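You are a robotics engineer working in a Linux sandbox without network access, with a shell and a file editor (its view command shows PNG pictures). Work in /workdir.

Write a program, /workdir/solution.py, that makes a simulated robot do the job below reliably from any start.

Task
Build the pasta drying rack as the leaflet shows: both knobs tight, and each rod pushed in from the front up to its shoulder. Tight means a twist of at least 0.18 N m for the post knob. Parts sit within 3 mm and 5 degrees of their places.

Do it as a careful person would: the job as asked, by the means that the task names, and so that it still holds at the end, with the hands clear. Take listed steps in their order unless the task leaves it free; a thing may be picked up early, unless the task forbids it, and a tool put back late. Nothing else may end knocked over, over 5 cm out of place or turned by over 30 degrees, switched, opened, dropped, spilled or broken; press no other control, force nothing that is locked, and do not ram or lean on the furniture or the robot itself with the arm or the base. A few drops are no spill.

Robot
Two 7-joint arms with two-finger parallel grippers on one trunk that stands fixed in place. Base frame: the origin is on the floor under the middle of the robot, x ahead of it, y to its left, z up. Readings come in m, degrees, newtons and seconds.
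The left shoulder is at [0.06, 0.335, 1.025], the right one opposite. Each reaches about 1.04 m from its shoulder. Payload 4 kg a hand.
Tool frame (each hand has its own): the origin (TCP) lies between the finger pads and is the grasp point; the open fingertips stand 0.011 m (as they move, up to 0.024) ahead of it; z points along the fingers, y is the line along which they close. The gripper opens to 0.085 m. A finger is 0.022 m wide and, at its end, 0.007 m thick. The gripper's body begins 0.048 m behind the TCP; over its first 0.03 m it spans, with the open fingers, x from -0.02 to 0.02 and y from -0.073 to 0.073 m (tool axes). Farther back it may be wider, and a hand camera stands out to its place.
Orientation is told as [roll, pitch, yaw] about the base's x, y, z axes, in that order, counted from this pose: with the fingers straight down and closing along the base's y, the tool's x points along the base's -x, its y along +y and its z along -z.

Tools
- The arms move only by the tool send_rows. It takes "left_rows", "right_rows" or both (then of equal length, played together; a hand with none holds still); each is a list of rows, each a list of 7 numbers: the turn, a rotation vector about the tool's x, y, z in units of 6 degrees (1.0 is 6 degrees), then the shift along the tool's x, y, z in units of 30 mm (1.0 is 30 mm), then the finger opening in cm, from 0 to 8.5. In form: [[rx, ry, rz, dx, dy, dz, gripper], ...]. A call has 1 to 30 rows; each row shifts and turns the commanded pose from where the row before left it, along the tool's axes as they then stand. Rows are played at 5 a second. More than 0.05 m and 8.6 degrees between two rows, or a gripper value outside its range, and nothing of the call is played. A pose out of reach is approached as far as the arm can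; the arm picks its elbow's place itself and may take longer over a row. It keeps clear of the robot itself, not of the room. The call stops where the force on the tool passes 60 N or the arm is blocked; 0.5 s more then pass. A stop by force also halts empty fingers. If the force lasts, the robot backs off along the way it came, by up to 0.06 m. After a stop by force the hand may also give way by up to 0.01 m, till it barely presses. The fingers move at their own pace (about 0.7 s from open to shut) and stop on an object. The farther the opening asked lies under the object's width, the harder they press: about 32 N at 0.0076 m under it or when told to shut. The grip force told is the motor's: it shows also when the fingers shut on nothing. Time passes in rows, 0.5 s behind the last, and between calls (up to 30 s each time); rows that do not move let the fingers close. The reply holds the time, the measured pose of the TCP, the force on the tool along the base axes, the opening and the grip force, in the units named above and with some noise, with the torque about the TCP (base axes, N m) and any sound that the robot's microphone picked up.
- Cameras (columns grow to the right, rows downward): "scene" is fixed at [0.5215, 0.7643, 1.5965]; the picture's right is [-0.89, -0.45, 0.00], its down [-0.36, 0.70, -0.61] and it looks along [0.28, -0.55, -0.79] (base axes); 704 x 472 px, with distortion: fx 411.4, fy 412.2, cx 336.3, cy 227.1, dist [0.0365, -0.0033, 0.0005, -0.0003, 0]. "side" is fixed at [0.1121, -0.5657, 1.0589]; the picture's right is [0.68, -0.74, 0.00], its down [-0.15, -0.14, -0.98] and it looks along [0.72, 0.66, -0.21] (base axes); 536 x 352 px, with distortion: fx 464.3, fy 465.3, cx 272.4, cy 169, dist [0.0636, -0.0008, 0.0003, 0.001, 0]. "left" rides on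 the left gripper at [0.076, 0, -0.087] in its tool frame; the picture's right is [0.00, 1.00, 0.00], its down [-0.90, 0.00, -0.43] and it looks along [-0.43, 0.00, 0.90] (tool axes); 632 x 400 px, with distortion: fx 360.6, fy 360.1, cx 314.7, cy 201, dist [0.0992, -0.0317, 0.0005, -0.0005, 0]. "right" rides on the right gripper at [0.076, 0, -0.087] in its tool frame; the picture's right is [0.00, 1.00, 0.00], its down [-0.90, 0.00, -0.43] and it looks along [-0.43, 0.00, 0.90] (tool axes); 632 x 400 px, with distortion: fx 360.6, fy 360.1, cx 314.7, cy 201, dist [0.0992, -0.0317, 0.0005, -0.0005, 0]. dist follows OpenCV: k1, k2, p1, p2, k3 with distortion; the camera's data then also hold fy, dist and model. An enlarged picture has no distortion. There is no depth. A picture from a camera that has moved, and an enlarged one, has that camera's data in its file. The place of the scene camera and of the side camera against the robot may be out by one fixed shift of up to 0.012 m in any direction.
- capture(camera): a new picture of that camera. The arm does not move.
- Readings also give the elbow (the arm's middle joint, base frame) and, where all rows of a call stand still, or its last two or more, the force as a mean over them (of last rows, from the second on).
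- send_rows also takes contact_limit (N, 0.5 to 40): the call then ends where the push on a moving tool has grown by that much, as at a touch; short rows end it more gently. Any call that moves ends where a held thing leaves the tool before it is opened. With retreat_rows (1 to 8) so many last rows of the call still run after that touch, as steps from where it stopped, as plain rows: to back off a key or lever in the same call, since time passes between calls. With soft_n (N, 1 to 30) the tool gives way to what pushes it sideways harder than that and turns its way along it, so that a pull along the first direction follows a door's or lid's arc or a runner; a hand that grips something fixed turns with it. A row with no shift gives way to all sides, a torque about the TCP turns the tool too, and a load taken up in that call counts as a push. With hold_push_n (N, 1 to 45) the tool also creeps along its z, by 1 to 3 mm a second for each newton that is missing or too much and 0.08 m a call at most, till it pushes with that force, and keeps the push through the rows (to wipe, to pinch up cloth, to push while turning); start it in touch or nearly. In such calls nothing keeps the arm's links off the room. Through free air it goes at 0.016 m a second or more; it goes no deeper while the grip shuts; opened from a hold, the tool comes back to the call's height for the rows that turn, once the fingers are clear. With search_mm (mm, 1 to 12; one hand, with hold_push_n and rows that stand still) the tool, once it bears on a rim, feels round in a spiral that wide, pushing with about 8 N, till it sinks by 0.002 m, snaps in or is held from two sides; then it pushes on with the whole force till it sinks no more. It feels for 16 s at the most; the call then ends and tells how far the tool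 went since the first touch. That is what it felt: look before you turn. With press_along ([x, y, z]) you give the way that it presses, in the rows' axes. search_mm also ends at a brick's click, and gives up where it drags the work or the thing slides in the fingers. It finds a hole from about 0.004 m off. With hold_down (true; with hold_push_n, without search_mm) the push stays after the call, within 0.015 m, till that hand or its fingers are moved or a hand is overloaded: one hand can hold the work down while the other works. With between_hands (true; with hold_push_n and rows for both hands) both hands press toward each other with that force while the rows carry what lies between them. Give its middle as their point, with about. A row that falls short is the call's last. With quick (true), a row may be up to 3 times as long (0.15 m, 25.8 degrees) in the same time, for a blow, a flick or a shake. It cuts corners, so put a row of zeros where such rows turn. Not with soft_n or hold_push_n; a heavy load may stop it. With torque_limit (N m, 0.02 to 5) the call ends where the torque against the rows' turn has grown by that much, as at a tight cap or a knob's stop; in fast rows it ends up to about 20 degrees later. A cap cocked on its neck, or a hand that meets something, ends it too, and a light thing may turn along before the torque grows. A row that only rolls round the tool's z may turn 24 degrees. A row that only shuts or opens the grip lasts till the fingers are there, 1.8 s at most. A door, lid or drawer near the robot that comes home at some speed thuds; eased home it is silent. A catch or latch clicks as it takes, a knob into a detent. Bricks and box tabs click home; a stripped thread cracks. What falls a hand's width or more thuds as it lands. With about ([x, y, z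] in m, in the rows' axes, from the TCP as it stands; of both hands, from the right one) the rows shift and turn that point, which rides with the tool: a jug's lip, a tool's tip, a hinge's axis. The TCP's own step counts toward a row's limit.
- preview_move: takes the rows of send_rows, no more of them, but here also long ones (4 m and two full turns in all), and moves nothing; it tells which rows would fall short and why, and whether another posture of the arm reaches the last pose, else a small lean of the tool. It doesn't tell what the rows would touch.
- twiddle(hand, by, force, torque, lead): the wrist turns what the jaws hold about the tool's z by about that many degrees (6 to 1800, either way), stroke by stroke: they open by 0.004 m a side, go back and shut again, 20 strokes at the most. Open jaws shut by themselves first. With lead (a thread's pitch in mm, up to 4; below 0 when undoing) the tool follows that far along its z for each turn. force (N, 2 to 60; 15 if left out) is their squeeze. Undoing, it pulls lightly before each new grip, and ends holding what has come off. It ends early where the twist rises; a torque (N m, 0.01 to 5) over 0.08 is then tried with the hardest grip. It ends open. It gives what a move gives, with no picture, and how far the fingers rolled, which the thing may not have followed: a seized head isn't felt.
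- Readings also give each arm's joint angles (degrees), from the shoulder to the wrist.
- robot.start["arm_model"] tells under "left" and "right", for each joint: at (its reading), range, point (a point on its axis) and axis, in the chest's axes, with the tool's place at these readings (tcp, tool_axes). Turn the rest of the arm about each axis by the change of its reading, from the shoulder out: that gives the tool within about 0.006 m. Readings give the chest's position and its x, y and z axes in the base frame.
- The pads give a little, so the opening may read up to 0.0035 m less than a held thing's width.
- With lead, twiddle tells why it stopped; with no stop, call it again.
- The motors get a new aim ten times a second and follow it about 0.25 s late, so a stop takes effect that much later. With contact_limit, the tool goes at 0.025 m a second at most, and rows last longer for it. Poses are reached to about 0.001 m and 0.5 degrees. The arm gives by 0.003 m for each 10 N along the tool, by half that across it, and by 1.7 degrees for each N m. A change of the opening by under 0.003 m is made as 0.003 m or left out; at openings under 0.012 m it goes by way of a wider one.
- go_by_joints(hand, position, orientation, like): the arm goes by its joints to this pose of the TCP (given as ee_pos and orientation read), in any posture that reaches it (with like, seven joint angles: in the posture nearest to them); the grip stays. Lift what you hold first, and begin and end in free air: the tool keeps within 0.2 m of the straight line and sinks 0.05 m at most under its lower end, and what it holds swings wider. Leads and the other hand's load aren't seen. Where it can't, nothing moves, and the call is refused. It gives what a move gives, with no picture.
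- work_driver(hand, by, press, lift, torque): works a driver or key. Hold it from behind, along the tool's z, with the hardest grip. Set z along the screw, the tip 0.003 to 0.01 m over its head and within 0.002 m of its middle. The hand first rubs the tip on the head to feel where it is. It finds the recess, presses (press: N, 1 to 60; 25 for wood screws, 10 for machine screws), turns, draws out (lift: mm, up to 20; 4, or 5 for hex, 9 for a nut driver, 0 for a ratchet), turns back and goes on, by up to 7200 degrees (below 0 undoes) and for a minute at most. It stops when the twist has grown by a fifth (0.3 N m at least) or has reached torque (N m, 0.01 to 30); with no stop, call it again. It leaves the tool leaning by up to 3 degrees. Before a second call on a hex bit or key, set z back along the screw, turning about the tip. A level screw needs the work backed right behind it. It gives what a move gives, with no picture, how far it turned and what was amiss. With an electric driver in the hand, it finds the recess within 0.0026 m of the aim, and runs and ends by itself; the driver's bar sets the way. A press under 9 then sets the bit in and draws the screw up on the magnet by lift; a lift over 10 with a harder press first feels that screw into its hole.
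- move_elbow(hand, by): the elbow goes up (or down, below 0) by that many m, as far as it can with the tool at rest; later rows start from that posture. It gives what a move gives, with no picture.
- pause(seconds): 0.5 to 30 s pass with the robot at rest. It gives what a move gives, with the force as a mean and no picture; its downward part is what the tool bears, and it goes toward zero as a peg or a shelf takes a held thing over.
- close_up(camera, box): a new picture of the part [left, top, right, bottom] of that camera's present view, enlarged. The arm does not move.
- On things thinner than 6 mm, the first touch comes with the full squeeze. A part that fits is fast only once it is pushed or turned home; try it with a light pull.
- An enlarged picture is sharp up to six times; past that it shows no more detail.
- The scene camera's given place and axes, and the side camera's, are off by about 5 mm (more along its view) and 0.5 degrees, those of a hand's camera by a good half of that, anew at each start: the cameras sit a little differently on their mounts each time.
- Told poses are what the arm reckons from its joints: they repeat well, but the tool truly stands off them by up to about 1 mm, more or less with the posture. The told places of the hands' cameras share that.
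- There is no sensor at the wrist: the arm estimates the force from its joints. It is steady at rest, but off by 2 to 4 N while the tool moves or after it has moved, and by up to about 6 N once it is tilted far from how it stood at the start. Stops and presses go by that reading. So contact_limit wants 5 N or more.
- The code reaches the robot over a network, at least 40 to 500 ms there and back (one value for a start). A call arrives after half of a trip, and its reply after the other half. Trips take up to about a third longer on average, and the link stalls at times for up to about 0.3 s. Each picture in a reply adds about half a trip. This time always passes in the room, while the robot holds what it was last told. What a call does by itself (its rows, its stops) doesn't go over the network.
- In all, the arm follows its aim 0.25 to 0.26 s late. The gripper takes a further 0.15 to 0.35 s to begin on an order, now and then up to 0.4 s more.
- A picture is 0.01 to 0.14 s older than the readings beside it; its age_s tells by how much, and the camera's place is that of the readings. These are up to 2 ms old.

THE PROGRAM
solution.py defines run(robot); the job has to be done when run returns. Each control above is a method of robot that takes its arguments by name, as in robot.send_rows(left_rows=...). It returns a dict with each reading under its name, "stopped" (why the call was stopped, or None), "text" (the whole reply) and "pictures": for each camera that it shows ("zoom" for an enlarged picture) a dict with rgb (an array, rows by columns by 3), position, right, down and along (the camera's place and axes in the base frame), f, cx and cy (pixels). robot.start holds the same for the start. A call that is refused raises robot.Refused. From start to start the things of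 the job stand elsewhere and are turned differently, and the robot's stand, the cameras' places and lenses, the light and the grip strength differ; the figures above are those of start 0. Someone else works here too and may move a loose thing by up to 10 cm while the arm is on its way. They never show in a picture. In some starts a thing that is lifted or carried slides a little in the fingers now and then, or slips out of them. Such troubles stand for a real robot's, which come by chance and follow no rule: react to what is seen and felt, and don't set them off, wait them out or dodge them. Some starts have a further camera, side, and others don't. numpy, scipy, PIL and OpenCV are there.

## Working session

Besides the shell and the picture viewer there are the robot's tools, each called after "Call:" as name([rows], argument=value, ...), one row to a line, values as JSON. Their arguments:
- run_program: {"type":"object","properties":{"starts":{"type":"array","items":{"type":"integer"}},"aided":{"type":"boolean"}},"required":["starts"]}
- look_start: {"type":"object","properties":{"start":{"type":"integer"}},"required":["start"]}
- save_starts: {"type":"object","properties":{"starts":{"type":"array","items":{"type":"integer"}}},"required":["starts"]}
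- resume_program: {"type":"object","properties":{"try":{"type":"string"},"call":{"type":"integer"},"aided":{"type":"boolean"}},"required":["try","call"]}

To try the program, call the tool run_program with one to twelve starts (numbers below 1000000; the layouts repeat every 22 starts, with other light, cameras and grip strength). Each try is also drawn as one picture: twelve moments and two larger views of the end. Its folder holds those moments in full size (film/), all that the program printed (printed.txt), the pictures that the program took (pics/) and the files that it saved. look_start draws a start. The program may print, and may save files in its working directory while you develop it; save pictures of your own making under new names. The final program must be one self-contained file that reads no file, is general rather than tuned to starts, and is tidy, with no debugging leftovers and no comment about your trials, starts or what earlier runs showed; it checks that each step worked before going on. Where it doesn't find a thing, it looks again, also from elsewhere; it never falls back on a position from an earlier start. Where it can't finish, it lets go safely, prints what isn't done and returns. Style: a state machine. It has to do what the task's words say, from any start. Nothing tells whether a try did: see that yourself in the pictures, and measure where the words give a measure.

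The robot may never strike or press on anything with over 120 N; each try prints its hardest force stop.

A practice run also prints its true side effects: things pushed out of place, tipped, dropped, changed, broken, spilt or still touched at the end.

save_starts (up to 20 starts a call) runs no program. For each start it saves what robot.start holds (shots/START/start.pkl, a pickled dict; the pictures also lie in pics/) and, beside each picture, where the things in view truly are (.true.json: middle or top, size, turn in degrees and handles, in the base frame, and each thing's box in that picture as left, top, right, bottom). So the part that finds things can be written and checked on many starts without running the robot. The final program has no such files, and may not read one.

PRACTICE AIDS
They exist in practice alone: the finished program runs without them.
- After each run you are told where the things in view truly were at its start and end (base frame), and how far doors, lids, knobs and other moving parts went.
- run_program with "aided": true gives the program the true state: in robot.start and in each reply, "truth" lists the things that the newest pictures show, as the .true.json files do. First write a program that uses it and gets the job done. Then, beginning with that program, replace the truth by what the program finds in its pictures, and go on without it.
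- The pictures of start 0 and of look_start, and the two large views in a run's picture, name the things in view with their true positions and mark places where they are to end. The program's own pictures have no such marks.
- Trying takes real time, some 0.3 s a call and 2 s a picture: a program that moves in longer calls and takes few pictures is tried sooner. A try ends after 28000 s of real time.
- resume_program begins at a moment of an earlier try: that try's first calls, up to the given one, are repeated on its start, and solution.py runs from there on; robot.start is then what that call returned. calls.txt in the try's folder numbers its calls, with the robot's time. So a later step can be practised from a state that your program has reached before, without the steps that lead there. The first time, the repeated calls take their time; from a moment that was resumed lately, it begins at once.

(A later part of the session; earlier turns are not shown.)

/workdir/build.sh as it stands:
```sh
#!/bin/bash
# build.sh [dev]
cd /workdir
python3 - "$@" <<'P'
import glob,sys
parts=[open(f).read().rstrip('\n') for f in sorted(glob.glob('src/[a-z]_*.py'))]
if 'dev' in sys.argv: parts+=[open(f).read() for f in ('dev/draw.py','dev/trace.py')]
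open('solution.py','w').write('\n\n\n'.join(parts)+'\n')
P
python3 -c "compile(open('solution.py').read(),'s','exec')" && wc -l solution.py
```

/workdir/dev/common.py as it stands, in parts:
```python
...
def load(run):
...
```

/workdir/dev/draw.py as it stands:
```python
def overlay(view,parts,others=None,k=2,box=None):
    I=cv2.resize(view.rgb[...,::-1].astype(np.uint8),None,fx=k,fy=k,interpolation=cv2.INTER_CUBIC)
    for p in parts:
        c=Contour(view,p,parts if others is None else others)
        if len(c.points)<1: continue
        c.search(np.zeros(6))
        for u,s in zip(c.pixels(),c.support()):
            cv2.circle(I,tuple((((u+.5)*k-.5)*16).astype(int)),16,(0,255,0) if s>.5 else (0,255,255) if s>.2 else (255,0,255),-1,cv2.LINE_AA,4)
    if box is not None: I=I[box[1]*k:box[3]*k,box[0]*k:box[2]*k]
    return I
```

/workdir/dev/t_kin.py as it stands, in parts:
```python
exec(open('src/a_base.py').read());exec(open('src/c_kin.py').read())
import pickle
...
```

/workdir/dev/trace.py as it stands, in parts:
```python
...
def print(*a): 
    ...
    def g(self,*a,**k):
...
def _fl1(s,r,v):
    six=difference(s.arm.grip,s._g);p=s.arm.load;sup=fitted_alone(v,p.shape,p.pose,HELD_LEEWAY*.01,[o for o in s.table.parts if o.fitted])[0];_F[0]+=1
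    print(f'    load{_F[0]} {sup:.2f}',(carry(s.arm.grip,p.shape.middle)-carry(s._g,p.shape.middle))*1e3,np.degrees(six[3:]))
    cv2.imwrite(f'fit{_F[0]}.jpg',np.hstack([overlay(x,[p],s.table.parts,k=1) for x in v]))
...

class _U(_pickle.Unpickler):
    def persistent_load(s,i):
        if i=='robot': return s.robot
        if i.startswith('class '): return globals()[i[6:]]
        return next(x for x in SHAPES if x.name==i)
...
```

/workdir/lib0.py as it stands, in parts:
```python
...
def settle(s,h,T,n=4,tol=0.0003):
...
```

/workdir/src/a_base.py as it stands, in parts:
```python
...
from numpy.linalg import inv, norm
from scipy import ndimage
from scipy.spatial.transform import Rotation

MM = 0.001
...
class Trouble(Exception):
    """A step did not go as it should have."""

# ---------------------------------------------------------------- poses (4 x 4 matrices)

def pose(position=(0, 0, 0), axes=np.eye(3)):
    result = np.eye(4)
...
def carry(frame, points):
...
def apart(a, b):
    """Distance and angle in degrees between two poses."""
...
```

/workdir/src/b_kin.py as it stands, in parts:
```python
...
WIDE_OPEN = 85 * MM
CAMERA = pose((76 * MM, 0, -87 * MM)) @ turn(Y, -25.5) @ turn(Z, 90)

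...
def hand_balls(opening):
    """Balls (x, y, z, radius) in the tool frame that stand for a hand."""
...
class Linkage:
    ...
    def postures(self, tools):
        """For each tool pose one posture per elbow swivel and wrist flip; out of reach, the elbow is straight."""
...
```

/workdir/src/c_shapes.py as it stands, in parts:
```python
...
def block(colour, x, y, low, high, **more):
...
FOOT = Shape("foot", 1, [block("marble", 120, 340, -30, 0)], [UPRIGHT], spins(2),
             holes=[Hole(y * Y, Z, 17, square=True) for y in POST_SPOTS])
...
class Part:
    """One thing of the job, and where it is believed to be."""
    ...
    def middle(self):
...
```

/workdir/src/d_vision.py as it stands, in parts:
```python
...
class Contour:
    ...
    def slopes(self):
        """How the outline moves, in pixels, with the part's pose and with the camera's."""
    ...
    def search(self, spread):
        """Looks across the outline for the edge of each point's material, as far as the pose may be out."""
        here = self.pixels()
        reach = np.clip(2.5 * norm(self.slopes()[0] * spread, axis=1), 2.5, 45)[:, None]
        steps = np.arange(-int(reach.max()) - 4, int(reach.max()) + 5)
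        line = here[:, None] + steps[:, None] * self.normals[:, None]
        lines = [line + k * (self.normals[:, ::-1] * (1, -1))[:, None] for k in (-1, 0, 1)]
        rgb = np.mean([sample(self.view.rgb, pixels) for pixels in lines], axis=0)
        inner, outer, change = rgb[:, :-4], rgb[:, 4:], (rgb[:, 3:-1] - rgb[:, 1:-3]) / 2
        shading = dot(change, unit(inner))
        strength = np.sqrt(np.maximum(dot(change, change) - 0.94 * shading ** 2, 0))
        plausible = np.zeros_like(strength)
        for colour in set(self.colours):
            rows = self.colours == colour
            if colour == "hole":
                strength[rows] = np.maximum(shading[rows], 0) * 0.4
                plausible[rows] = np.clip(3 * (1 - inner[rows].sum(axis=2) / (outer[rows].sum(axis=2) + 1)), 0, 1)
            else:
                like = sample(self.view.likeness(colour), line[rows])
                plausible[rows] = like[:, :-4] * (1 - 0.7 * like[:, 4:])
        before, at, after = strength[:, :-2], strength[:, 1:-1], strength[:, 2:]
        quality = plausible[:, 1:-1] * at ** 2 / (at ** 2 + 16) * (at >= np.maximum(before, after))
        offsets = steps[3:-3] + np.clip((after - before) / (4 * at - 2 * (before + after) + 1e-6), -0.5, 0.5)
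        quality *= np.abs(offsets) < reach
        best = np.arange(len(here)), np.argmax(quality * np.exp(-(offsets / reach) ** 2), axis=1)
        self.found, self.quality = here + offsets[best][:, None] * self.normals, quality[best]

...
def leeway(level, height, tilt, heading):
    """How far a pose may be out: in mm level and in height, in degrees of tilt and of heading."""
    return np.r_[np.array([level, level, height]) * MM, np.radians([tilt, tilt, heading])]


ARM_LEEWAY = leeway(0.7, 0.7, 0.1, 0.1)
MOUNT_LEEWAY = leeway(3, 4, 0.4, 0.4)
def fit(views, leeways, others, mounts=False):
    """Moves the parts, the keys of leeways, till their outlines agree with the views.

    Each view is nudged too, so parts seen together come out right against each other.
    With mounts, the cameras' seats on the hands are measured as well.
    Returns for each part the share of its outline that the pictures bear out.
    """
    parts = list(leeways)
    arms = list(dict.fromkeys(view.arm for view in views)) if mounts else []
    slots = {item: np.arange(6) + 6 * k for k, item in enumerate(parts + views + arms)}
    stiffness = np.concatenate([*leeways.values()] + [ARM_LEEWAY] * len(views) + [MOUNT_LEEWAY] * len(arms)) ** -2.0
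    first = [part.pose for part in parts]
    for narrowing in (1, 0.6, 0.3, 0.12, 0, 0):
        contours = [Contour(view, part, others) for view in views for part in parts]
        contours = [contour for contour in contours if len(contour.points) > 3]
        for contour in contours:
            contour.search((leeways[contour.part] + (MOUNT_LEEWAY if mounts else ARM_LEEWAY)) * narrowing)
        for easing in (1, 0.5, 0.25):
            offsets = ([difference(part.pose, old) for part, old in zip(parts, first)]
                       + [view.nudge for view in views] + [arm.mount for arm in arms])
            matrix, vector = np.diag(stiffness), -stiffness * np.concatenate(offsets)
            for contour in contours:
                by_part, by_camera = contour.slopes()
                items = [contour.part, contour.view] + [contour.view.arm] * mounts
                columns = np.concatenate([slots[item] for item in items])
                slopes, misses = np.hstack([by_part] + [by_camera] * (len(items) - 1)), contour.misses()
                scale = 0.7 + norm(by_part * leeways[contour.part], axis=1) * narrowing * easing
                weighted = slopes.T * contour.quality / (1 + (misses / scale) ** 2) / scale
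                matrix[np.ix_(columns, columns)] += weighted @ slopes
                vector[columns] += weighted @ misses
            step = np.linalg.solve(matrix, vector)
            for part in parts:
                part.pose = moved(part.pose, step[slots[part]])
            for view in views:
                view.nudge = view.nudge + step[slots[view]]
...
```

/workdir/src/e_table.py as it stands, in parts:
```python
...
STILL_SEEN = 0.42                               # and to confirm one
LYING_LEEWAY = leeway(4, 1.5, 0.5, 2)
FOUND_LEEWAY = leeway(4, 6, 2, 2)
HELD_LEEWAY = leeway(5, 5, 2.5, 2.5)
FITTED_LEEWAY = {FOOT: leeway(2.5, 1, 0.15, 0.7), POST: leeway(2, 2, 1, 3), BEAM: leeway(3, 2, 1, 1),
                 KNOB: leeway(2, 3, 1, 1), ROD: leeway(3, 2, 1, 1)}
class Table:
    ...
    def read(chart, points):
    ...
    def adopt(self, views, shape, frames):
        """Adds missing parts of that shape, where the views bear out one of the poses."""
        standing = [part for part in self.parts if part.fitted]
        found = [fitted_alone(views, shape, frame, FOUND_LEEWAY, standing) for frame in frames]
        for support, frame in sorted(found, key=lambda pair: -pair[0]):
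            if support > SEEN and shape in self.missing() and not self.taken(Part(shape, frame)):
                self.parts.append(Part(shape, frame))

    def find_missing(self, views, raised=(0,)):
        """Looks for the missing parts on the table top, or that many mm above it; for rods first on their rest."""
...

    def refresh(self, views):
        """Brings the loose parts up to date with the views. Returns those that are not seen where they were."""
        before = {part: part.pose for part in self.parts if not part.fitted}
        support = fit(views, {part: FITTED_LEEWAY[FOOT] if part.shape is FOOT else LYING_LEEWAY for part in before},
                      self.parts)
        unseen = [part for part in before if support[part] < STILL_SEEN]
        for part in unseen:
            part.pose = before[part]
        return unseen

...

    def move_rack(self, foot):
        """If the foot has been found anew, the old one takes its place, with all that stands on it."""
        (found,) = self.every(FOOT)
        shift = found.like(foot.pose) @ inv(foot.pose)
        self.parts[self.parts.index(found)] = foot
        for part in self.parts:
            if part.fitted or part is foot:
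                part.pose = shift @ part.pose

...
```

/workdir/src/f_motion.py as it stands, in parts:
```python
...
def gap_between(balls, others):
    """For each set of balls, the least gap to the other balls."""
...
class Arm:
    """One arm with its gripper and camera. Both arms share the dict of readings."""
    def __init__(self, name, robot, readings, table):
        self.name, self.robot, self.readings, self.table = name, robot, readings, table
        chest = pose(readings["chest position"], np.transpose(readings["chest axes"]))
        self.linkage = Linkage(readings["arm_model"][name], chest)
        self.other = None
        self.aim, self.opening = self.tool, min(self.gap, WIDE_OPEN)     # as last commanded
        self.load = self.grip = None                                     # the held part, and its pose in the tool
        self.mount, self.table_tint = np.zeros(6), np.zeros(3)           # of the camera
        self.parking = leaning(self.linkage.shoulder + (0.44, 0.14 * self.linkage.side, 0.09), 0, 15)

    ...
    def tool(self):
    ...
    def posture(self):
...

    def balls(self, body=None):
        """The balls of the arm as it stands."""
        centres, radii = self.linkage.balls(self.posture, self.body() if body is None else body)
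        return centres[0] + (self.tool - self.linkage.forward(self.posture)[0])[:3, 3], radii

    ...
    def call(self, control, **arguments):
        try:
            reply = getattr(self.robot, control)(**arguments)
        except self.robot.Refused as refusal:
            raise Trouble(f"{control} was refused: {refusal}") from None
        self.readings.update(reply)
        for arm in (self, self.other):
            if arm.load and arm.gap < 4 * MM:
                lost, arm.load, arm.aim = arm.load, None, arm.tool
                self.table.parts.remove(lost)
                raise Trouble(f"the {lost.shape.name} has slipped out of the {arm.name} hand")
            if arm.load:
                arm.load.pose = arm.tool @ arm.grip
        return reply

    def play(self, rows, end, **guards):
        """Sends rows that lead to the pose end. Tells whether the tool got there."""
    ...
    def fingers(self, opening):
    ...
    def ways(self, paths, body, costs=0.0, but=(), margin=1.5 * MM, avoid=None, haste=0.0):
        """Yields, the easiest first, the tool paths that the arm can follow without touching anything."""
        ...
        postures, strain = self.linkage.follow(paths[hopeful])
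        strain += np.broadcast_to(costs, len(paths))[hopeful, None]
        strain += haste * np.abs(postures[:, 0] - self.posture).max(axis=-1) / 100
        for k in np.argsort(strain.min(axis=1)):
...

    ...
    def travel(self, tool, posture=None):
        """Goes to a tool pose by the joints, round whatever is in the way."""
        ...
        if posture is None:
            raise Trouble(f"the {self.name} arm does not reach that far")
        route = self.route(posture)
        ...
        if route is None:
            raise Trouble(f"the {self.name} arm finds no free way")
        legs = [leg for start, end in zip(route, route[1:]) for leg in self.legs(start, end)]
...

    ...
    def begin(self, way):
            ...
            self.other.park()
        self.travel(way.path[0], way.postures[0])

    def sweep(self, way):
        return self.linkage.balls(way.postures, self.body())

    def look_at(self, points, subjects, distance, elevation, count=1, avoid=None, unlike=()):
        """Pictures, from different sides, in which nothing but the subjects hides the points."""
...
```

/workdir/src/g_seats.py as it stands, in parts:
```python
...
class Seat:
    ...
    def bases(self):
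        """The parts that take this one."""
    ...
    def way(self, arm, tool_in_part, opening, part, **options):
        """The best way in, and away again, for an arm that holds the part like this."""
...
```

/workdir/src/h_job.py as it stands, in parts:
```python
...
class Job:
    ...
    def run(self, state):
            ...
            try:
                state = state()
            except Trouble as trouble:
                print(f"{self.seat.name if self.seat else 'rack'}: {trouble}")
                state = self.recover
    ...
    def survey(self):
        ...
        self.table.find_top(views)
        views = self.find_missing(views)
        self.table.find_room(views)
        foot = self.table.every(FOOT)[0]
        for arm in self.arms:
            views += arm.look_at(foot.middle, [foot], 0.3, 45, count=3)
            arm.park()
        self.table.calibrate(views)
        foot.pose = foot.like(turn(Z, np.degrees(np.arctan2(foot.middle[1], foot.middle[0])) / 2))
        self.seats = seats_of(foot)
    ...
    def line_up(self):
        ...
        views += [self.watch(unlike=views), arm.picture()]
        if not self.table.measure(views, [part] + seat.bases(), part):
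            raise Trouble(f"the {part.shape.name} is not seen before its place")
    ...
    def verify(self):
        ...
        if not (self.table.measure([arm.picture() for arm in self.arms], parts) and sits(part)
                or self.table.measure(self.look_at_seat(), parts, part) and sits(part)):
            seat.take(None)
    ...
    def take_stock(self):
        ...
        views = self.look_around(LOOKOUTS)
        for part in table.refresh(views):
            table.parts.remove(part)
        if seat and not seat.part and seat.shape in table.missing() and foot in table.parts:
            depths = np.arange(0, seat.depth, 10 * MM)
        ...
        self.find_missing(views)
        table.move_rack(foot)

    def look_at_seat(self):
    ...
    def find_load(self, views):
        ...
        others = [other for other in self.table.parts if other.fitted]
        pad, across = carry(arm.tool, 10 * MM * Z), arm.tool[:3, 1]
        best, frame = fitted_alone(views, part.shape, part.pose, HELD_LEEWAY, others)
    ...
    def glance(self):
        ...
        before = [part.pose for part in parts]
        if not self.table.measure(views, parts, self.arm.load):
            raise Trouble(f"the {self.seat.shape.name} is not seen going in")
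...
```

Call:
run_program(starts=[8,2])

```text
start 8: the program ran to its end; ended at 971 s after 549 calls; force stops 0; side effects: none; picture: runs/024_start8/film.png
truly, at the start (base frame, m): pasta rack foot middle [0.67, -0.011, 0.755], turned -95.0 degrees; rack post middle [0.622, 0.309, 0.752], turned -84.0 degrees; rack post middle [0.559, 0.384, 0.752], turned -93.0 degrees; cross beam middle [0.612, 0.251, 0.754], turned 0.0 degrees; drying rod middle [0.524, -0.234, 0.764], turned -90.0 degrees; drying rod middle [0.525, -0.27, 0.764], turned -90.0 degrees; drying rod middle [0.525, -0.306, 0.764], turned -90.0 degrees; drying rod middle [0.525, -0.342, 0.764], turned -90.0 degrees; drying rod middle [0.525, -0.378, 0.764], turned -90.0 degrees; drying rod middle [0.594, -0.526, 0.747], turned 140.0 degrees; post knob middle [0.549, 0.13, 0.757], turned -117.0 degrees; post knob middle [0.51, 0.029, 0.757], turned 5.0 degrees; rod rest middle [0.52, -0.323, 0.752], turned -90.0 degrees; leaflet middle [0.921, 0.059, 0.873], turned -99.0 degrees
truly, at the end (base frame, m): pasta rack foot middle [0.67, -0.011, 0.755], turned -95.0 degrees; rack post middle [0.658, -0.151, 0.873], turned 174.0 degrees; rack post middle [0.682, 0.129, 0.874], turned 175.0 degrees; cross beam middle [0.67, -0.011, 0.974], turned 85.0 degrees; drying rod middle [0.524, -0.234, 0.764], turned -90.0 degrees; drying rod middle [0.525, -0.27, 0.764], turned -90.0 degrees; drying rod middle [0.525, -0.306, 0.764], turned -90.0 degrees; drying rod middle [0.525, -0.342, 0.764], turned -90.0 degrees; drying rod middle [0.525, -0.378, 0.764], turned -90.0 degrees; drying rod middle [0.594, -0.526, 0.747], turned 140.0 degrees; post knob middle [0.549, 0.13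, 0.757], turned -117.0 degrees; post knob middle [0.528, -0.099, 0.757], turned -13.0 degrees; rod rest middle [0.52, -0.323, 0.752], turned -90.0 degrees

start 2: the program ran to its end; ended at 582 s after 315 calls; force stops 0; side effects: none; picture: runs/024_start2/film.png
truly, at the start (base frame, m): pasta rack foot middle [0.745, 0.185, 0.755], turned -99.0 degrees; rack post middle [0.646, 0.509, 0.752], turned -87.0 degrees; rack post middle [0.762, 0.614, 0.752], turned -105.0 degrees; cross beam middle [0.72, 0.454, 0.754], turned 2.0 degrees; drying rod middle [0.708, -0.068, 0.764], turned -96.0 degrees; drying rod middle [0.704, -0.104, 0.764], turned -96.0 degrees; drying rod middle [0.701, -0.14, 0.764], turned -96.0 degrees; drying rod middle [0.697, -0.176, 0.764], turned -96.0 degrees; drying rod middle [0.693, -0.212, 0.764], turned -96.0 degrees; drying rod middle [0.68, -0.335, 0.747], turned -134.0 degrees; post knob middle [0.507, 0.273, 0.757], turned -123.0 degrees; post knob middle [0.596, 0.283, 0.757], turned 108.0 degrees; rod rest middle [0.694, -0.157, 0.752], turned -96.0 degrees
truly, at the end (base frame, m): pasta rack foot middle [0.745, 0.185, 0.755], turned -99.0 degrees; rack post middle [0.723, 0.047, 0.874], turned -100.0 degrees; rack post middle [0.612, 0.552, 0.752], turned -91.0 degrees; cross beam middle [0.72, 0.454, 0.754], turned 2.0 degrees; drying rod middle [0.708, -0.068, 0.764], turned -96.0 degrees; drying rod middle [0.704, -0.104, 0.764], turned -96.0 degrees; drying rod middle [0.701, -0.14, 0.764], turned -96.0 degrees; drying rod middle [0.697, -0.176, 0.764], turned -96.0 degrees; drying rod middle [0.693, -0.212, 0.764], turned -96.0 degrees; drying rod middle [0.68, -0.335, 0.747],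 turned -134.0 degrees; post knob middle [0.507, 0.273, 0.757], turned -123.0 degrees; post knob middle [0.596, 0.283, 0.757], turned 108.0 degrees
```

```bash
cd /workdir && cat runs/024_start2/log.txt | cut -c1-200 | head -60; echo; grep -A45 '== pick right knob' runs/024_start8/log.txt | head -50 | cut -c1-200
```

```text
[0s cpu 0] #1 call 0 == survey 
    fit1 foot 0.96/6.3 | rod rest 0.75/4.3 | beam 0.91/7.4 | post 0.90/10.5 | post 0.84/7.1 | knob 0.86/6.0 | knob 0.79/6.3 | rod 0.86/3.9 | rod 0.83/3.9 | rod 0.86/4.1 | rod 0.86/4.3 | rod 0.87/3.6 |
    fit2 foot 0.96/0.6 | rod rest 0.75/0.6 | beam 0.91/0.7 | post 0.90/0.9 | post 0.84/0.8 | knob 0.86/0.7 | knob 0.79/0.7 | rod 0.86/0.6 | rod 0.83/0.6 | rod 0.86/0.6 | rod 0.86/0.6 | rod 0.87/0.6 | 
[112s cpu 29] #2 call 41 == pick right post
    begin left cost 0.06 idx 0 [-19.  61. -11.  44.  11.  85.   8.] [652.4 510.3 842.7]
    fit3 beam 0.54/1.0 | post 0.77/1.1 | post 0.91/1.4 | knob 0.58/1.6
    take left cost 0.58 at [ 15.9   0.  107.8] z [-9.8  0.  -1.7] open 40
    gap 0.0239 25.2
    load4 0.86 [-0.3 -0.4 -0.2] [-0.   0.2  0.2]
[133s cpu 30] #3 call 50 == bring right post
    begin left cost 0.37 idx 2 [ 25.  50. -13. 111. -28. -66.  18.] [711.3  48.2 943.3]
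[143s cpu 30] #4 call 52 == line_up right post
    load5 0.88 [-1.3 -0.1  2.1] [-1.   1.4  0.1]
    fit6 post 0.87 [-0.3  0.6  0.9] [0.1 0.5 2.6] | foot 0.83 [-0.1  1.3 -1. ] [-0.  -0.2  0.1]
[163s cpu 31] #5 call 62 == insert right post
[171s cpu 31] #6 call 68 == verify right post
    fit7 post 0.94 [-2.1  0.7 -0.1] [ 0.1 -0.4  0.1] | foot 0.92 [-0.2  0.1  0.1] [-0.1 -0.   0. ]
    home right post True [0.6 1.1 0.6]
[171s cpu 32] #7 call 70 == pick left post
    begin left cost 0.10 idx 0 [-33.  60. -11.  52. -10.  51.  50.] [758.9 615.2 842.8]
    fit8 beam 0.93/1.2 | post 0.88/0.8
    take left cost 1.25 at [16.8  0.  97.2] z [-9.1  0.   4.2] open 40
    gap 0.0239 24.5
    load9 0.88 [ 0.5 -0.5 -1.4] [ 0.1  0.5 -0.3]
[194s cpu 33] #8 call 82 == bring left post
[194s cpu 33] #9 call 82 == regrasp left post
    begin left cost 0.32 idx 0 [-38.  39. -16. 100.  -4.  20.  31.] [603.9 549.5 838.1]
[204s cpu 33] #10 call 86 == pick left post
    begin left cost 0.03 idx 0 [-19.  56.   0.  54.   3.  79.  19.] [614.3 550.  843.6]
    fit10 beam 0.87/0.9 | post 0.83/1.3
    take left cost 0.69 at [ 15.9   0.  107.8] z [-9.8  0.  -1.7] open 40
    gap 0.0239 24.3
left post: the post has slipped out of the left hand
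[219s cpu 33] #11 call 95 == recover left post
    fit11 foot 0.97/1.9 | rod rest 0.80/0.5 | beam 0.94/0.6 | knob 0.87/1.3 | knob 0.87/0.5 | rod 0.89/0.6 | rod 0.89/0.7 | rod 0.87/0.6 | rod 0.86/0.6 | rod 0.87/0.3 | rod 0.91/0.4
    adopted []
    adopted [('post', array([614.2, 552.4, 750.4]))]
[266s cpu 39] #12 call 120 == pick left post
left post: there is no post that the fingers get round
[266s cpu 39] #13 call 120 == recover left post
    fit12 foot 0.97/0.1 | rod rest 0.80/0.4 | beam 0.94/0.2 | knob 0.86/0.3 | knob 0.88/0.3 | rod 0.89/0.2 | rod 0.89/0.1 | rod 0.86/0.2 | rod 0.86/0.2 | rod 0.87/0.1 | rod 0.91/0.2 | post 0.88/0.9
[301s cpu 42] #14 call 138 == pick left post
left post: there is no post that the fingers get round
[301s cpu 42] #15 call 138 == recover left post
    fit13 foot 0.97/0.2 | rod rest 0.80/0.1 | beam 0.95/0.2 | knob 0.87/0.1 | knob 0.88/0.3 | rod 0.89/0.1 | rod 0.89/0.1 | rod 0.86/0.0 | rod 0.86/0.0 | rod 0.88/0.2 | rod 0.91/0.2 | post 0.89/0.5
[326s cpu 45] #16 call 154 == pick left post
left post: there is no post that the fingers get round
[326s cpu 45] #17 call 154 == recover left post
    fit14 foot 0.97/0.1 | rod rest 0.80/0.2 | beam 0.94/0.1 | knob 0.87/0.2 | knob 0.88/0.2 | rod 0.89/0.1 | rod 0.89/0.2 | rod 0.87/0.2 | rod 0.86/0.1 | rod 0.88/0.2 | rod 0.91/0.2 | post 0.87/0.3
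[351s cpu 47] #18 call 170 == pick left post
left post: there is no post that the fingers get round
[351s cpu 48] #19 call 170 == recover left post
    fit15 foot 0.97/0.1 | rod rest 0.79/0.1 | beam 0.94/0.1 | knob 0.87/0.0 | knob 0.87/0.3 | rod 0.89/0.1 | rod 0.89/0.1 | rod 0.87/0.1 | rod 0.86/0.1 | rod 0.88/0.2 | rod 0.91/0.2 | post 0.88/0.3
[376s cpu 50] #20 call 186 == pick left post
left post: there is no post that the fingers get round
[376s cpu 50] #21 call 186 == recover left post
    fit16 foot 0.97/0.2 | rod rest 0.80/0.1 | beam 0.94/0.2 | knob 0.87/0.2 | knob 0.87/0.3 | rod 0.89/0.1 | rod 0.89/0.1 | rod 0.87/0.1 | rod 0.86/0.1 | rod 0.87/0.1 | rod 0.91/0.1 | post 0.89/0.2
[402s cpu 53] #22 call 202 == pick left post
left post: there is no post that the fingers get round
[402s cpu 53] #23 call 202 == recover left post

[525s cpu 54] #21 call 279 == pick right knob
    begin right cost 0.15 idx 19 [  8.  48. -27.  86. -13.  44.  87.] [510.9  27.4 844.2]
    fit34 foot 0.75/2.0 | knob 0.66/0.8 | knob 0.85/1.3
    take right cost 2.97 at [ 2.   0.  28.9] z [-5.   0.  -8.7] open 47
    gap 0.0291 24.4
    load35 0.69 [-0.9  1.3  1.5] [ 0.1 -0.1  0.2]
[541s cpu 55] #22 call 289 == bring right knob
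    begin right cost 1.75 idx 18 [ -3.  40. -14.  52. -21.  83.  80.] [ 657.2 -152.5 1073.2]
[546s cpu 55] #23 call 291 == line_up right knob
    load36 0.75 [ 0.1 -0.4  0.3] [-0.3  1.8  0.1]
right knob: go_by_joints was refused: it found no way there; nothing moved
[559s cpu 56] #24 call 299 == recover right knob
[559s cpu 56] #25 call 299 == bring right knob
    begin right cost 1.64 idx 18 [ -2.  41. -14.  50. -19.  85.  78.] [ 657.7 -152.4 1073.5]
[561s cpu 56] #26 call 300 == line_up right knob
    load37 0.78 [-0.1 -0.   0.3] [-0.1  0.8  0. ]
right knob: go_by_joints was refused: it found no way there; nothing moved
[565s cpu 56] #27 call 306 == recover right knob
[565s cpu 56] #28 call 306 == bring right knob
    begin right cost 1.62 idx 18 [ -1.  41. -13.  49. -18.  85.  78.] [ 657.8 -152.2 1073.8]
[567s cpu 56] #29 call 307 == line_up right knob
    load38 0.75 [-0.  -0.   0.1] [0.4 0.2 0.3]
right knob: go_by_joints was refused: it found no way there; nothing moved
[571s cpu 57] #30 call 313 == recover right knob
    begin right cost 0.16 idx 18 [ -8.  42. -30.  99. -12.  36.  86.] [ 529.2 -101.6  841.3]
    fit39 foot 0.95/2.0 | rod rest 0.74/0.2 | knob 0.89/0.8 | knob 0.86/1.2 | rod 0.90/0.4 | rod 0.90/0.2 | rod 0.90/0.3 | rod 0.89/0.3 | rod 0.89/0.5 | rod 0.87/0.4
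[620s cpu 60] #31 call 340 == pick right knob
    begin right cost 0.15 idx 18 [ -9.  43. -30.  99. -16.  36.  91.] [ 530.5 -102.6  843.1]
    fit40 foot 0.75/0.9 | knob 0.81/1.5
    take right cost 2.97 at [ 2.   0.  28.9] z [-5.   0.  -8.7] open 47
    gap 0.0291 24.3
    load41 0.64 [-0.3  1.1  0.4] [ 0.  -0.1  0.2]
[636s cpu 61] #32 call 349 == bring right knob
    begin right cost 1.77 idx 18 [ -3.  40. -14.  52. -21.  83.  80.] [ 657.4 -152.5 1071.9]
[641s cpu 61] #33 call 351 == line_up right knob
    load42 0.75 [-0.2 -0.4 -0. ] [0.1 1.7 0.2]
right knob: go_by_joints was refused: it found no way there; nothing moved
[655s cpu 62] #34 call 359 == recover right knob
[655s cpu 62] #35 call 359 == bring right knob
    begin right cost 1.64 idx 18 [ -2.  40. -14.  50. -19.  84.  79.] [ 657.8 -152.  1072. ]
[656s cpu 62] #36 call 360 == line_up right knob
    load43 0.76 [0.  0.2 0.5] [0.6 0.4 0.4]
right knob: go_by_joints was refused: it found no way there; nothing moved
[660s cpu 63] #37 call 366 == recover right knob
[660s cpu 63] #38 call 366 == bring right knob
    begin right cost 1.63 idx 18 [ -2.  40. -14.  51. -19.  83.  79.] [ 657.4 -152.1 1072.5]
[662s cpu 63] #39 call 367 == line_up right knob
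    load44 0.76 [-0.3 -0.2 -0. ] [ 0.4 -0.   0.3]
right knob: go_by_joints was refused: it found no way there; nothing moved
[666s cpu 63] #40 call 373 == recover right knob
```

```bash
cd /workdir && python3 - <<'E'
s=open('src/d_vision.py').read()
s=s.replace("norm(self.slopes()[0] * spread, axis=1)","norm(self.slopes()[0] @ spread, axis=1)")
s=s.replace('''    """How far a pose may be out: in mm level and in height, in degrees of tilt and of heading."""
    return np.r_[np.array([level, level, height]) * MM, np.radians([tilt, tilt, heading])]
''','''    """The six ways (columns) in which a pose may be out: in mm level and in height, in degrees of tilt and heading."""
    return np.diag(np.r_[np.array([level, level, height]) * MM, np.radians([tilt, tilt, heading])])
''')
s=s.replace("    stiffness = np.concatenate([*leeways.values()] + [ARM_LEEWAY] * len(views) + [MOUNT_LEEWAY] * len(arms)) ** -2.0\n",
"    plays = [*leeways.values()] + [ARM_LEEWAY] * len(views) + [MOUNT_LEEWAY] * len(arms)\n    stiffness = block_diag(*(inv(play @ play.T) for play in plays))\n")
s=s.replace("matrix, vector = np.diag(stiffness), -stiffness * np.concatenate(offsets)","matrix, vector = stiffness.copy(), -stiffness @ np.concatenate(offsets)")
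s=s.replace("contour.search((leeways[contour.part] + (MOUNT_LEEWAY if mounts else ARM_LEEWAY)) * narrowing)","contour.search(np.c_[leeways[contour.part], MOUNT_LEEWAY if mounts else ARM_LEEWAY] * narrowing)")
s=s.replace("np.clip(2.5 * norm(self.slopes()","np.clip(2.8 * norm(self.slopes()")
s=s.replace("norm(by_part * leeways[contour.part], axis=1)","norm(by_part @ leeways[contour.part], axis=1)")
open('src/d_vision.py','w').write(s)
s=open('src/a_base.py').read()
s=s.replace("from scipy import ndimage\n","from scipy import ndimage\nfrom scipy.linalg import block_diag\n")
open('src/a_base.py','w').write(s)

s=open('src/e_table.py').read()
s=s.replace("HELD_LEEWAY = leeway(5, 5, 2.5, 2.5)\n","")
a=s.index("    def refresh(");b=s.index("    def move_rack(")
s=s[:a]+'''    def settle(self, part):
        """A part that seems to lie just above the top, or in it, lies on it."""
        lowest = carry(part.pose, part.shape.corners)[:, 2].min() - self.height
        stance = min((stance @ symmetry for stance in part.shape.stances for symmetry in part.shape.symmetries),
                     key=lambda frame: norm(frame[2, :3] - part.pose[2, :3]))
        rise = self.height + carry(stance, part.shape.middle)[2] - part.middle[2]
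        if rise > -3 * MM and lowest < 3 * MM:
            part.pose = pose(rise * Z) @ part.pose

    def refresh(self, views):
        """Brings the loose parts up to date with the views. Returns those that are not seen where they were."""
        before = {part: part.pose for part in self.parts if not part.fitted}
        support = fit(views, {part: LYING_LEEWAY for part in before}, self.parts)
        for part in before:
            self.settle(part)
            if support[part] < STILL_SEEN or part.shape is FOOT and apart(part.pose, before[part])[0] < 3 * MM:
                part.pose = before[part]
        return [part for part in before if support[part] < STILL_SEEN]

    def measure(self, views, parts, play=None):
        """Brings parts of the rack up to date with the views, if these show them all. The first may have more play."""
        before = {part: part.pose for part in parts}
        leeways = {part: FITTED_LEEWAY[part.shape] for part in parts}
        if play is not None:
            leeways[parts[0]] = play
        seen = min(fit(views, leeways, self.parts).values()) >= STILL_SEEN
        if not seen:
            for part in parts:
                part.pose = before[part]
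        return seen

'''+s[b:]
s=s.replace("""                self.parts.append(Part(shape, frame))
""","""                self.parts.append(Part(shape, frame))
""")
open('src/e_table.py','w').write(s)

s=open('src/f_motion.py').read()
s=s.replace('''    def balls(self, body=None):''','''    def play_of_load(self):
        """How the load may be out: it can slide and swing between the pads, but hardly against them."""
        axes, lever = self.tool[:3, :3], self.load.pose[:3, 3] - carry(self.tool, PAD)
        shifts, turns = axes * (5, 1.2, 5) * MM, axes * np.radians([0.6, 2.5, 0.6])
        return np.block([[shifts, np.cross(turns.T, lever).T], [0 * shifts, turns]])

    def balls(self, body=None):''')
s=s.replace("        self.parking =","        self.whim, self.chance = 0.0, np.random.default_rng(0)           # to do things another way after troubles\n        self.parking =")
s=s.replace("        strain += np.broadcast_to(costs, len(paths))[hopeful, None]\n","        strain += (costs + self.chance.uniform(0, self.whim, len(paths)))[hopeful, None]\n")
s=s.replace('''                    self.travel(way.path[0], way.postures[0])
                    self.fingers(WIDE_OPEN)
''','''                    try:
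                        self.travel(way.path[0], way.postures[0])
                    except NoWay:
                        continue
                    self.fingers(WIDE_OPEN)
''')
s=s.replace('raise Trouble(f"{control} was refused','raise NoWay(f"{control} was refused').replace('raise Trouble(f"the {self.name} arm does not reach','raise NoWay(f"the {self.name} arm does not reach').replace('raise Trouble(f"the {self.name} arm finds no','raise NoWay(f"the {self.name} arm finds no')
open('src/f_motion.py','w').write(s)
s=open('src/a_base.py').read()
s=s.replace('''

# ---------------------------------------------------------------- poses''','''

class NoWay(Trouble):
    """A move cannot be made."""


# ---------------------------------------------------------------- poses''',1)
open('src/a_base.py','w').write(s)
s=open('src/b_kin.py').read()
s=s.replace("CAMERA =","PAD = 12 * MM * Z                               # about where the pads bear on a thing, in the tool frame\nCAMERA =")
open('src/b_kin.py','w').write(s)

s=open('src/h_job.py').read()
s=s.replace("self.table.measure(views, [part] + seat.bases(), part)","self.table.measure(views, [part] + seat.bases(), arm.play_of_load())")
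s=s.replace("self.table.measure(self.look_at_seat(), parts, part)","self.table.measure(self.look_at_seat(), parts, FOUND_LEEWAY)")
s=s.replace("self.table.measure(views, parts, self.arm.load)","self.table.measure(views, parts, self.arm.play_of_load())")
s=s.replace("pad, across = carry(arm.tool, 10 * MM * Z), arm.tool[:3, 1]","pad, across, play = carry(arm.tool, PAD), arm.tool[:3, 1], arm.play_of_load()").replace("HELD_LEEWAY","play")
s=s.replace("""            try:
                state = state()
""","""            for arm in self.arms:
                arm.whim = 0.5 * max(self.visits[self.seat, "recover"] - 1, 0)
            try:
                state = state()
""")
s=s.replace("""        table.move_rack(foot)
""","""        table.refresh(views)
        table.move_rack(foot)
""").replace("        self.find_missing(views)\n        table.refresh","        views = self.find_missing(views)\n        table.refresh")
open('src/h_job.py','w').write(s)

s=open('dev/trace.py').read()
s=s.replace("HELD_LEEWAY*.01","ARM_LEEWAY*.01")
s=s.replace("class _U(","""_call0=Arm.call
def _call(self,control,**k):
    if control!='go_by_joints': return _call0(self,control,**k)
    line=np.linspace(self.posture,k['like'],20);B=self.linkage.balls(line,hand_balls(self.gap));g=gap_between(B,self.other.balls(hand_balls(self.other.gap)))
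    rec=dict(h=self.name,a=self.posture,b=k['like'],o=self.other.posture,ga=self.gap,go=self.other.gap,g=g,ok=False)
    try:
        r=_call0(self,control,**k);rec['ok']=True;return r
    except NoWay: print('    REFUSED gaps',(g[[0,-1]]*1e3),round(g.min()*1e3),self.posture.round(),np.round(k['like']));raise
    finally: _pickle.dump(rec,open('legs.pkl','ab'))
Arm.call=_call
class _U(""")
open('dev/trace.py','w').write(s)
E
cat > dev/fix.py <<'E'
_e0=experiment
def experiment(job,name):
    for a in job.arms:
        if not hasattr(a,'whim'): a.whim,a.chance=0.0,np.random.default_rng(0)
    _e0(job,name)
E
./resume.py 024_start8 21 dev/fix.py
```

```text
try 024_start8 call 279 == pick right knob
```

Call:
resume_program(try="024_start8", call=279)

```text
start 8: the program crashed; ended at 532 s after 3 calls; force stops 0; side effects: none; picture: runs/025_start8/film.png
truly, at the start (base frame, m): pasta rack foot middle [0.67, -0.011, 0.755], turned -95.0 degrees; rack post middle [0.622, 0.309, 0.752], turned -84.0 degrees; rack post middle [0.559, 0.384, 0.752], turned -93.0 degrees; cross beam middle [0.612, 0.251, 0.754], turned 0.0 degrees; drying rod middle [0.524, -0.234, 0.764], turned -90.0 degrees; drying rod middle [0.525, -0.27, 0.764], turned -90.0 degrees; drying rod middle [0.525, -0.306, 0.764], turned -90.0 degrees; drying rod middle [0.525, -0.342, 0.764], turned -90.0 degrees; drying rod middle [0.525, -0.378, 0.764], turned -90.0 degrees; drying rod middle [0.594, -0.526, 0.747], turned 140.0 degrees; post knob middle [0.549, 0.13, 0.757], turned -117.0 degrees; post knob middle [0.51, 0.029, 0.757], turned 5.0 degrees; rod rest middle [0.52, -0.323, 0.752], turned -90.0 degrees; leaflet middle [0.921, 0.059, 0.873], turned -99.0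 degrees
truly, at the end (base frame, m): pasta rack foot middle [0.67, -0.011, 0.755], turned -95.0 degrees; rack post middle [0.658, -0.151, 0.873], turned 174.0 degrees; rack post middle [0.682, 0.129, 0.874], turned 175.0 degrees; cross beam middle [0.67, -0.011, 0.974], turned 85.0 degrees; drying rod middle [0.524, -0.234, 0.764], turned -90.0 degrees; drying rod middle [0.525, -0.27, 0.764], turned -90.0 degrees; drying rod middle [0.525, -0.306, 0.764], turned -90.0 degrees; drying rod middle [0.525, -0.342, 0.764], turned -90.0 degrees; drying rod middle [0.525, -0.378, 0.764], turned -90.0 degrees; drying rod middle [0.594, -0.526, 0.747], turned 140.0 degrees; post knob middle [0.549, 0.13, 0.757], turned -117.0 degrees; post knob middle [0.51, 0.029, 0.757], turned 5.0 degrees; rod rest middle [0.52, -0.323, 0.752], turned -90.0 degrees; leaflet middle [0.921, 0.059, 0.873], turned -99.0 degrees
Traceback (most recent call last):
  File "solution.py", line 1828, in run
    try: _run(robot)
         ~~~~^^^^^^^
  File "solution.py", line 1865, in _run
    name,job=_load(robot,*_B);experiment(job,name)
                              ~~~~~~~~~~^^^^^^^^^^
  File "solution.py", line 1861, in experiment
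    _e0(job,name)
    ~~~^^^^^^^^^^
  File "solution.py", line 1856, in experiment
    def experiment(job,name): job.run(getattr(job,name))
                              ~~~~~~~^^^^^^^^^^^^^^^^^^^
  File "solution.py", line 1316, in run
    state = state()
  File "solution.py", line 1760, in g
    r=f(self,*a,**k)
  File "solution.py", line 1358, in pick
    if part in self.table.refresh([arm.picture()]):
               ~~~~~~~~~~~~~~~~~~^^^^^^^^^^^^^^^^^
  File "solution.py", line 751, in refresh
    support = fit(views, {part: LYING_LEEWAY for part in before}, self.parts)
  File "solution.py", line 1823, in fit
    ims=[overlay(v,list(leeways),others,k=1) for v in views];cv2.imwrite(f'fit{_F[0]}.jpg',np.hstack(ims))
         ~~~~~~~^^^^^^^^^^^^^^^^^^^^^^^^^^^^
  File "solution.py", line 1740, in overlay
    c.search(np.zeros(6))
    ~~~~~~~~^^^^^^^^^^^^^
  File "solution.py", line 503, in search
    reach = np.clip(2.8 * norm(self.slopes()[0] @ spread, axis=1), 2.5, 45)[:, None]
                          ~~~~^^^^^^^^^^^^^^^^^^^^^^^^^^^^^^^^^^^
numpy.exceptions.AxisError: axis 1 is out of bounds for array of dimension 1
```

```bash
cd /workdir && sed -i 's/np.zeros(6)/np.zeros((6,1))/' dev/draw.py && ./resume.py 024_start8 21 dev/fix.py
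```

```text
try 024_start8 call 279 == pick right knob
```

Call:
resume_program(try="024_start8", call=279)

```text
start 8: the program ran to its end; ended at 2970 s after 1216 calls; force stops 1, the hardest at 67 N; side effects: pr rod5 on the floor; picture: runs/026_start8/film.png
truly, at the start (base frame, m): pasta rack foot middle [0.67, -0.011, 0.755], turned -95.0 degrees; rack post middle [0.622, 0.309, 0.752], turned -84.0 degrees; rack post middle [0.559, 0.384, 0.752], turned -93.0 degrees; cross beam middle [0.612, 0.251, 0.754], turned 0.0 degrees; drying rod middle [0.524, -0.234, 0.764], turned -90.0 degrees; drying rod middle [0.525, -0.27, 0.764], turned -90.0 degrees; drying rod middle [0.525, -0.306, 0.764], turned -90.0 degrees; drying rod middle [0.525, -0.342, 0.764], turned -90.0 degrees; drying rod middle [0.525, -0.378, 0.764], turned -90.0 degrees; drying rod middle [0.594, -0.526, 0.747], turned 140.0 degrees; post knob middle [0.549, 0.13, 0.757], turned -117.0 degrees; post knob middle [0.51, 0.029, 0.757], turned 5.0 degrees; rod rest middle [0.52, -0.323, 0.752], turned -90.0 degrees; leaflet middle [0.921, 0.059, 0.873], turned -99.0 degrees
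truly, at the end (base frame, m): pasta rack foot middle [0.616, -0.031, 0.755], turned -108.0 degrees; rack post middle [0.574, -0.164, 0.873], turned 160.0 degrees; rack post middle [0.659, 0.103, 0.873], turned 159.0 degrees; cross beam middle [0.616, -0.03, 0.974], turned 73.0 degrees; drying rod middle [0.65, 0.065, 0.974], turned -106.0 degrees; drying rod middle [0.638, 0.026, 0.974], turned -105.0 degrees; drying rod middle [0.625, -0.012, 0.974], turned -106.0 degrees; drying rod middle [0.613, -0.05, 0.974], turned -106.0 degrees; drying rod middle [0.527, -0.068, 0.971], turned 59.0 degrees; drying rod middle [0.874, 0.028, 0.007], turned -86.0 degrees; post knob middle [0.659, 0.103, 1.005], turned -26.0 degrees; post knob middle [0.574, -0.164, 1.005], turned -48.0 degrees; rod rest middle [0.52, -0.326, 0.752], turned -89.0 degrees
```

```bash
cd /workdir && cat $(ls -d runs/*|tail -1)/log.txt | cut -c1-190 | head -90
```

```text
[525s cpu 1] #21 call 279 == pick right knob
    begin right cost 0.15 idx 19 [  8.  48. -27.  86. -13.  44.  87.] [510.9  27.4 844.2]
    fit1 foot 0.77/2.6 | knob 0.64/1.0 | knob 0.84/1.4
    take right cost 2.97 at [ 2.   0.  28.9] z [-5.   0.  -8.7] open 47
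    gap 0.0291 24.9
    load2 0.68 [ 0.9  0.9 -0.1] [0.  0.2 0. ]
[542s cpu 2] #22 call 289 == bring right knob
    begin right cost 1.75 idx 18 [ -3.  40. -14.  52. -20.  83.  79.] [ 657.5 -153.3 1070.9]
[546s cpu 2] #23 call 291 == line_up right knob
    load3 0.71 [-0.  -0.1 -0.5] [-0.1  1.3 -0. ]
    REFUSED gaps [77.1 63. ] 28 [ 40.  54. -12. 121. -16. -90.  10.] [ 71.  67.   0.  74. -79. -90.  88.]
    REFUSED gaps [130.6  35.6] 36 [ 50.  43. -14. 132. -29. -93.  11.] [ 70.  58.   8.  91. -74. -92.  63.]
    REFUSED gaps [130.6  83.2] 34 [ 50.  43. -14. 132. -29. -93.  11.] [ 74.  78.  10.  59. -84. -92.  42.]
    fit4 knob 0.74 [-0.1  0.4 -1. ] [0.1 0.  0. ] | post 0.84 [ 1.2 -0.1  0.4] [-0.  -0.5  0.1] | beam 0.91 [-0.   0.3  0.2] [-0.  -0.3 -0.1]
[573s cpu 4] #24 call 307 == insert right knob
    fit5 knob 0.62 [-0.  -0.7 -0.5] [ 0.3 -0.   0. ] | post 0.82 [ 1.2 -0.1 -0. ] [0.1 1.  0.1] | beam 0.88 [ 0.6  1.4 -0. ] [ 0.2 -0.3 -0.1]
    glance [7.  3.1 0.2]
right knob: the knob is not over the stud
[582s cpu 5] #25 call 314 == recover right knob
[582s cpu 5] #26 call 314 == bring right knob
    begin right cost 1.64 idx 18 [ -2.  41. -14.  50. -19.  84.  78.] [ 658.  -153.2 1072.1]
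[583s cpu 5] #27 call 315 == line_up right knob
    load6 0.70 [-0.2  0.1 -0.6] [-0.   1.1 -0. ]
    fit7 knob 0.74 [-0.9  0.6  0.1] [-1.6  0.2  0. ] | post 0.88 [-1.1  0.4  0.2] [ 0.1  0.2 -0.4] | beam 0.97 [ 0.4 -0.8 -0. ] [-0.   0.  -0.1]
[600s cpu 7] #28 call 325 == insert right knob
    fit8 knob 0.73 [ 0.2 -0.2 -0.2] [-0.6  0.   0. ] | post 0.78 [ 1.9  0.8 -0. ] [-0.2  0.7  1.9] | beam 0.95 [ 0.5  0.1 -0. ] [-0.   0.   0.2]
    glance [7.9 3.2 0.4]
right knob: the knob is not over the stud
[609s cpu 7] #29 call 332 == recover right knob
[609s cpu 7] #30 call 332 == bring right knob
    begin right cost 1.89 idx 18 [ -2.  40. -14.  51. -20.  84.  79.] [ 658.1 -153.2 1071.6]
[610s cpu 7] #31 call 333 == line_up right knob
    load9 0.75 [-0.4  0.7  0. ] [ 0.   0.7 -0. ]
    fit10 knob 0.68 [-0.3  0.3 -0.1] [-1.3  0.3 -0. ] | post 0.88 [-0.1  0.  -0. ] [ 0.1  0.2 -1.5] | beam 0.96 [ 0.2 -0.5  0.1] [-0.  0.  0.]
[625s cpu 9] #32 call 343 == insert right knob
    fit11 knob 0.72 [ 0.  -0.1  0.1] [-0.6  0.1  0. ] | post 0.72 [ 2.4  0.2 -0. ] [-0.2  0.7  1.8] | beam 0.95 [ 0.7 -0.5 -0.2] [-0.   0.   0.2]
    glance [7.8 3.5 0.9]
right knob: the knob is not over the stud
[634s cpu 9] #33 call 350 == recover right knob
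    begin right cost 0.33 idx 19 [ -7.  47. -28.  91. -13.  48. 101.] [ 530.5 -102.7  838.7]
right knob: the left arm finds no free way
[634s cpu 10] #34 call 350 == recover right knob
[634s cpu 10] #35 call 350 == bring right knob
    begin right cost 1.87 idx 18 [ -3.  40. -14.  51. -20.  83.  79.] [ 657.9 -153.3 1071.9]
[635s cpu 10] #36 call 351 == line_up right knob
    load12 0.62 [ 0.7  0.3 -0.8] [-0.   0.9 -0. ]
    fit13 knob 0.82 [-0.2  0.  -0.9] [-0.1  0.1  0. ] | post 0.87 [-0.3  0.1 -0. ] [0.2 0.  3.2] | beam 0.97 [-0.3  0.7 -0.1] [-0.  -0.  -0.2]
[650s cpu 11] #37 call 360 == insert right knob
    fit14 knob 0.76 [ 0.1 -0.   0. ] [-0.6  0.  -0. ] | post 0.90 [-0.1 -1.  -0. ] [0.2 0.2 0.4] | beam 0.95 [-0.3 -0.2 -0.1] [ 0.1 -0.  -0.1]
    glance [8.  1.2 0.8]
    screwed (720,) False [ -5.   41.7 -16.3  58.8 -18.1  75.5  82. ]
[722s cpu 12] #38 call 390 == verify right knob
    fit15 knob 0.86 [-0.2  0.2  0. ] [ 0.2 -0.1 -0. ] | post 0.91 [-0.2 -0.3  0. ] [ 0.1  0.1 -0.4] | beam 0.95 [0.2 0.2 0.1] [ 0. -0.  0.]
[722s cpu 12] #39 call 392 == tighten right knob
    begin right cost 2.12 idx 39 [ -2.  26. -20.  77.  -6.  52.  29.] [ 656.6 -152.7 1072. ]
    screwed (900,) False [ -5.9  29.2 -24.2  83.5  -2.6  42.7  28.8]
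[825s cpu 13] #40 call 436 == verify right knob
    fit16 knob 0.82 [-0.3  0.8 -0. ] [-0.1 -0.2  0. ] | post 0.91 [-0.3  0.2  0. ] [-0.  -0.1 -0.4] | beam 0.95 [-0.3  0.4  0.1] [ 0.  -0.1  0.1]
[825s cpu 13] #41 call 438 == tighten right knob
    begin right cost 1.94 idx 17 [ -4.  34. -16.  63. -19.  71.  66.] [ 657.  -153.  1072.1]
    resists False
    resists False
    resists True
    resists True
    screwed (900,) True [ 44.6  41.8  29.2  61.7  10.3  71.7 -76.5]
[950s cpu 13] #42 call 500 == verify right knob
    fit17 knob 0.85 [-0.5  0.9  0.5] [ 0.1 -0.3 -0. ] | post 0.91 [-0.3  0.   0. ] [ 0.   0.  -0.3] | beam 0.93 [-0.3 -0.2  0.1] [ 0.   0.1 -0.3]
    home right knob True [0.5 1.  0.3]
[950s cpu 14] #43 call 502 == pick left knob
    begin left cost 0.16 idx 6 [-12.  45. -29.  95. -15.  41.  93.] [550.6 132.  843.9]
    fit18 foot 0.84/2.7 | knob 0.83/1.1
    take left cost 2.96 at [ 2.   0.  28.9] z [-5.   0.  -8.7] open 47
    gap 0.0289 24.5
    load19 0.60 [ 1.1  0.3 -0.3] [-0.   7.8 -0. ]
[984s cpu 17] #44 call 517 == bring left knob
    begin left cost 1.92 idx 15 [ 28.  44.  -0.  41.  20.  87. -67.] [ 681.3  128.7 1071.8]
[994s cpu 17] #45 call 519 == line_up left knob
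    load20 0.58 [ 0.   0.6 -0.1] [-0.1  0.1 -0. ]
    fit21 knob 0.66 [-0.4 -0.1 -0.9] [-3.8  4.3  0. ] | post 0.85 [ 0.  -1.9 -0.9] [-0.1  0.1 -3. ] | beam 0.95 [ 0.7 -1.  -0.3] [-0.2  0.1 -0.2]
[1016s cpu 19] #46 call 531 == bring left knob
    begin left cost 1.62 idx 15 [ 31.  42.   0.  47.  26.  83. -72.] [ 680.8  126.8 1071.5]
[1019s cpu 19] #47 call 532 == line_up left knob
    load22 0.69 [-0.6 -0.  -0.3] [-0.  -0.9 -0. ]
    fit23 knob 0.70 [-0.3 -0.1  0.4] [-0.8  0.9  0. ] | post 0.83 [ 0.3  0.1 -1.3] [-0.  -0.1  0.5] | beam 0.95 [0.1 0.1 0.1] [-0.  -0.1 -0. ]
[1035s cpu 21] #48 call 542 == insert left knob
    fit24 knob 0.65 [-0.1  0.1 -0.3] [ 0.7 -0.8 -0. ] | post 0.80 [ 0.4 -0.4 -0. ] [-0.2  0.3 -0.8] | beam 0.92 [-0.2  0.1 -0.1] [0.  0.1 0.1]
    glance [10.   0.6  1. ]
left knob: the knob is not over the stud
[1043s cpu 21] #49 call 549 == recover left knob
[1043s cpu 21] #50 call 549 == bring left knob
```

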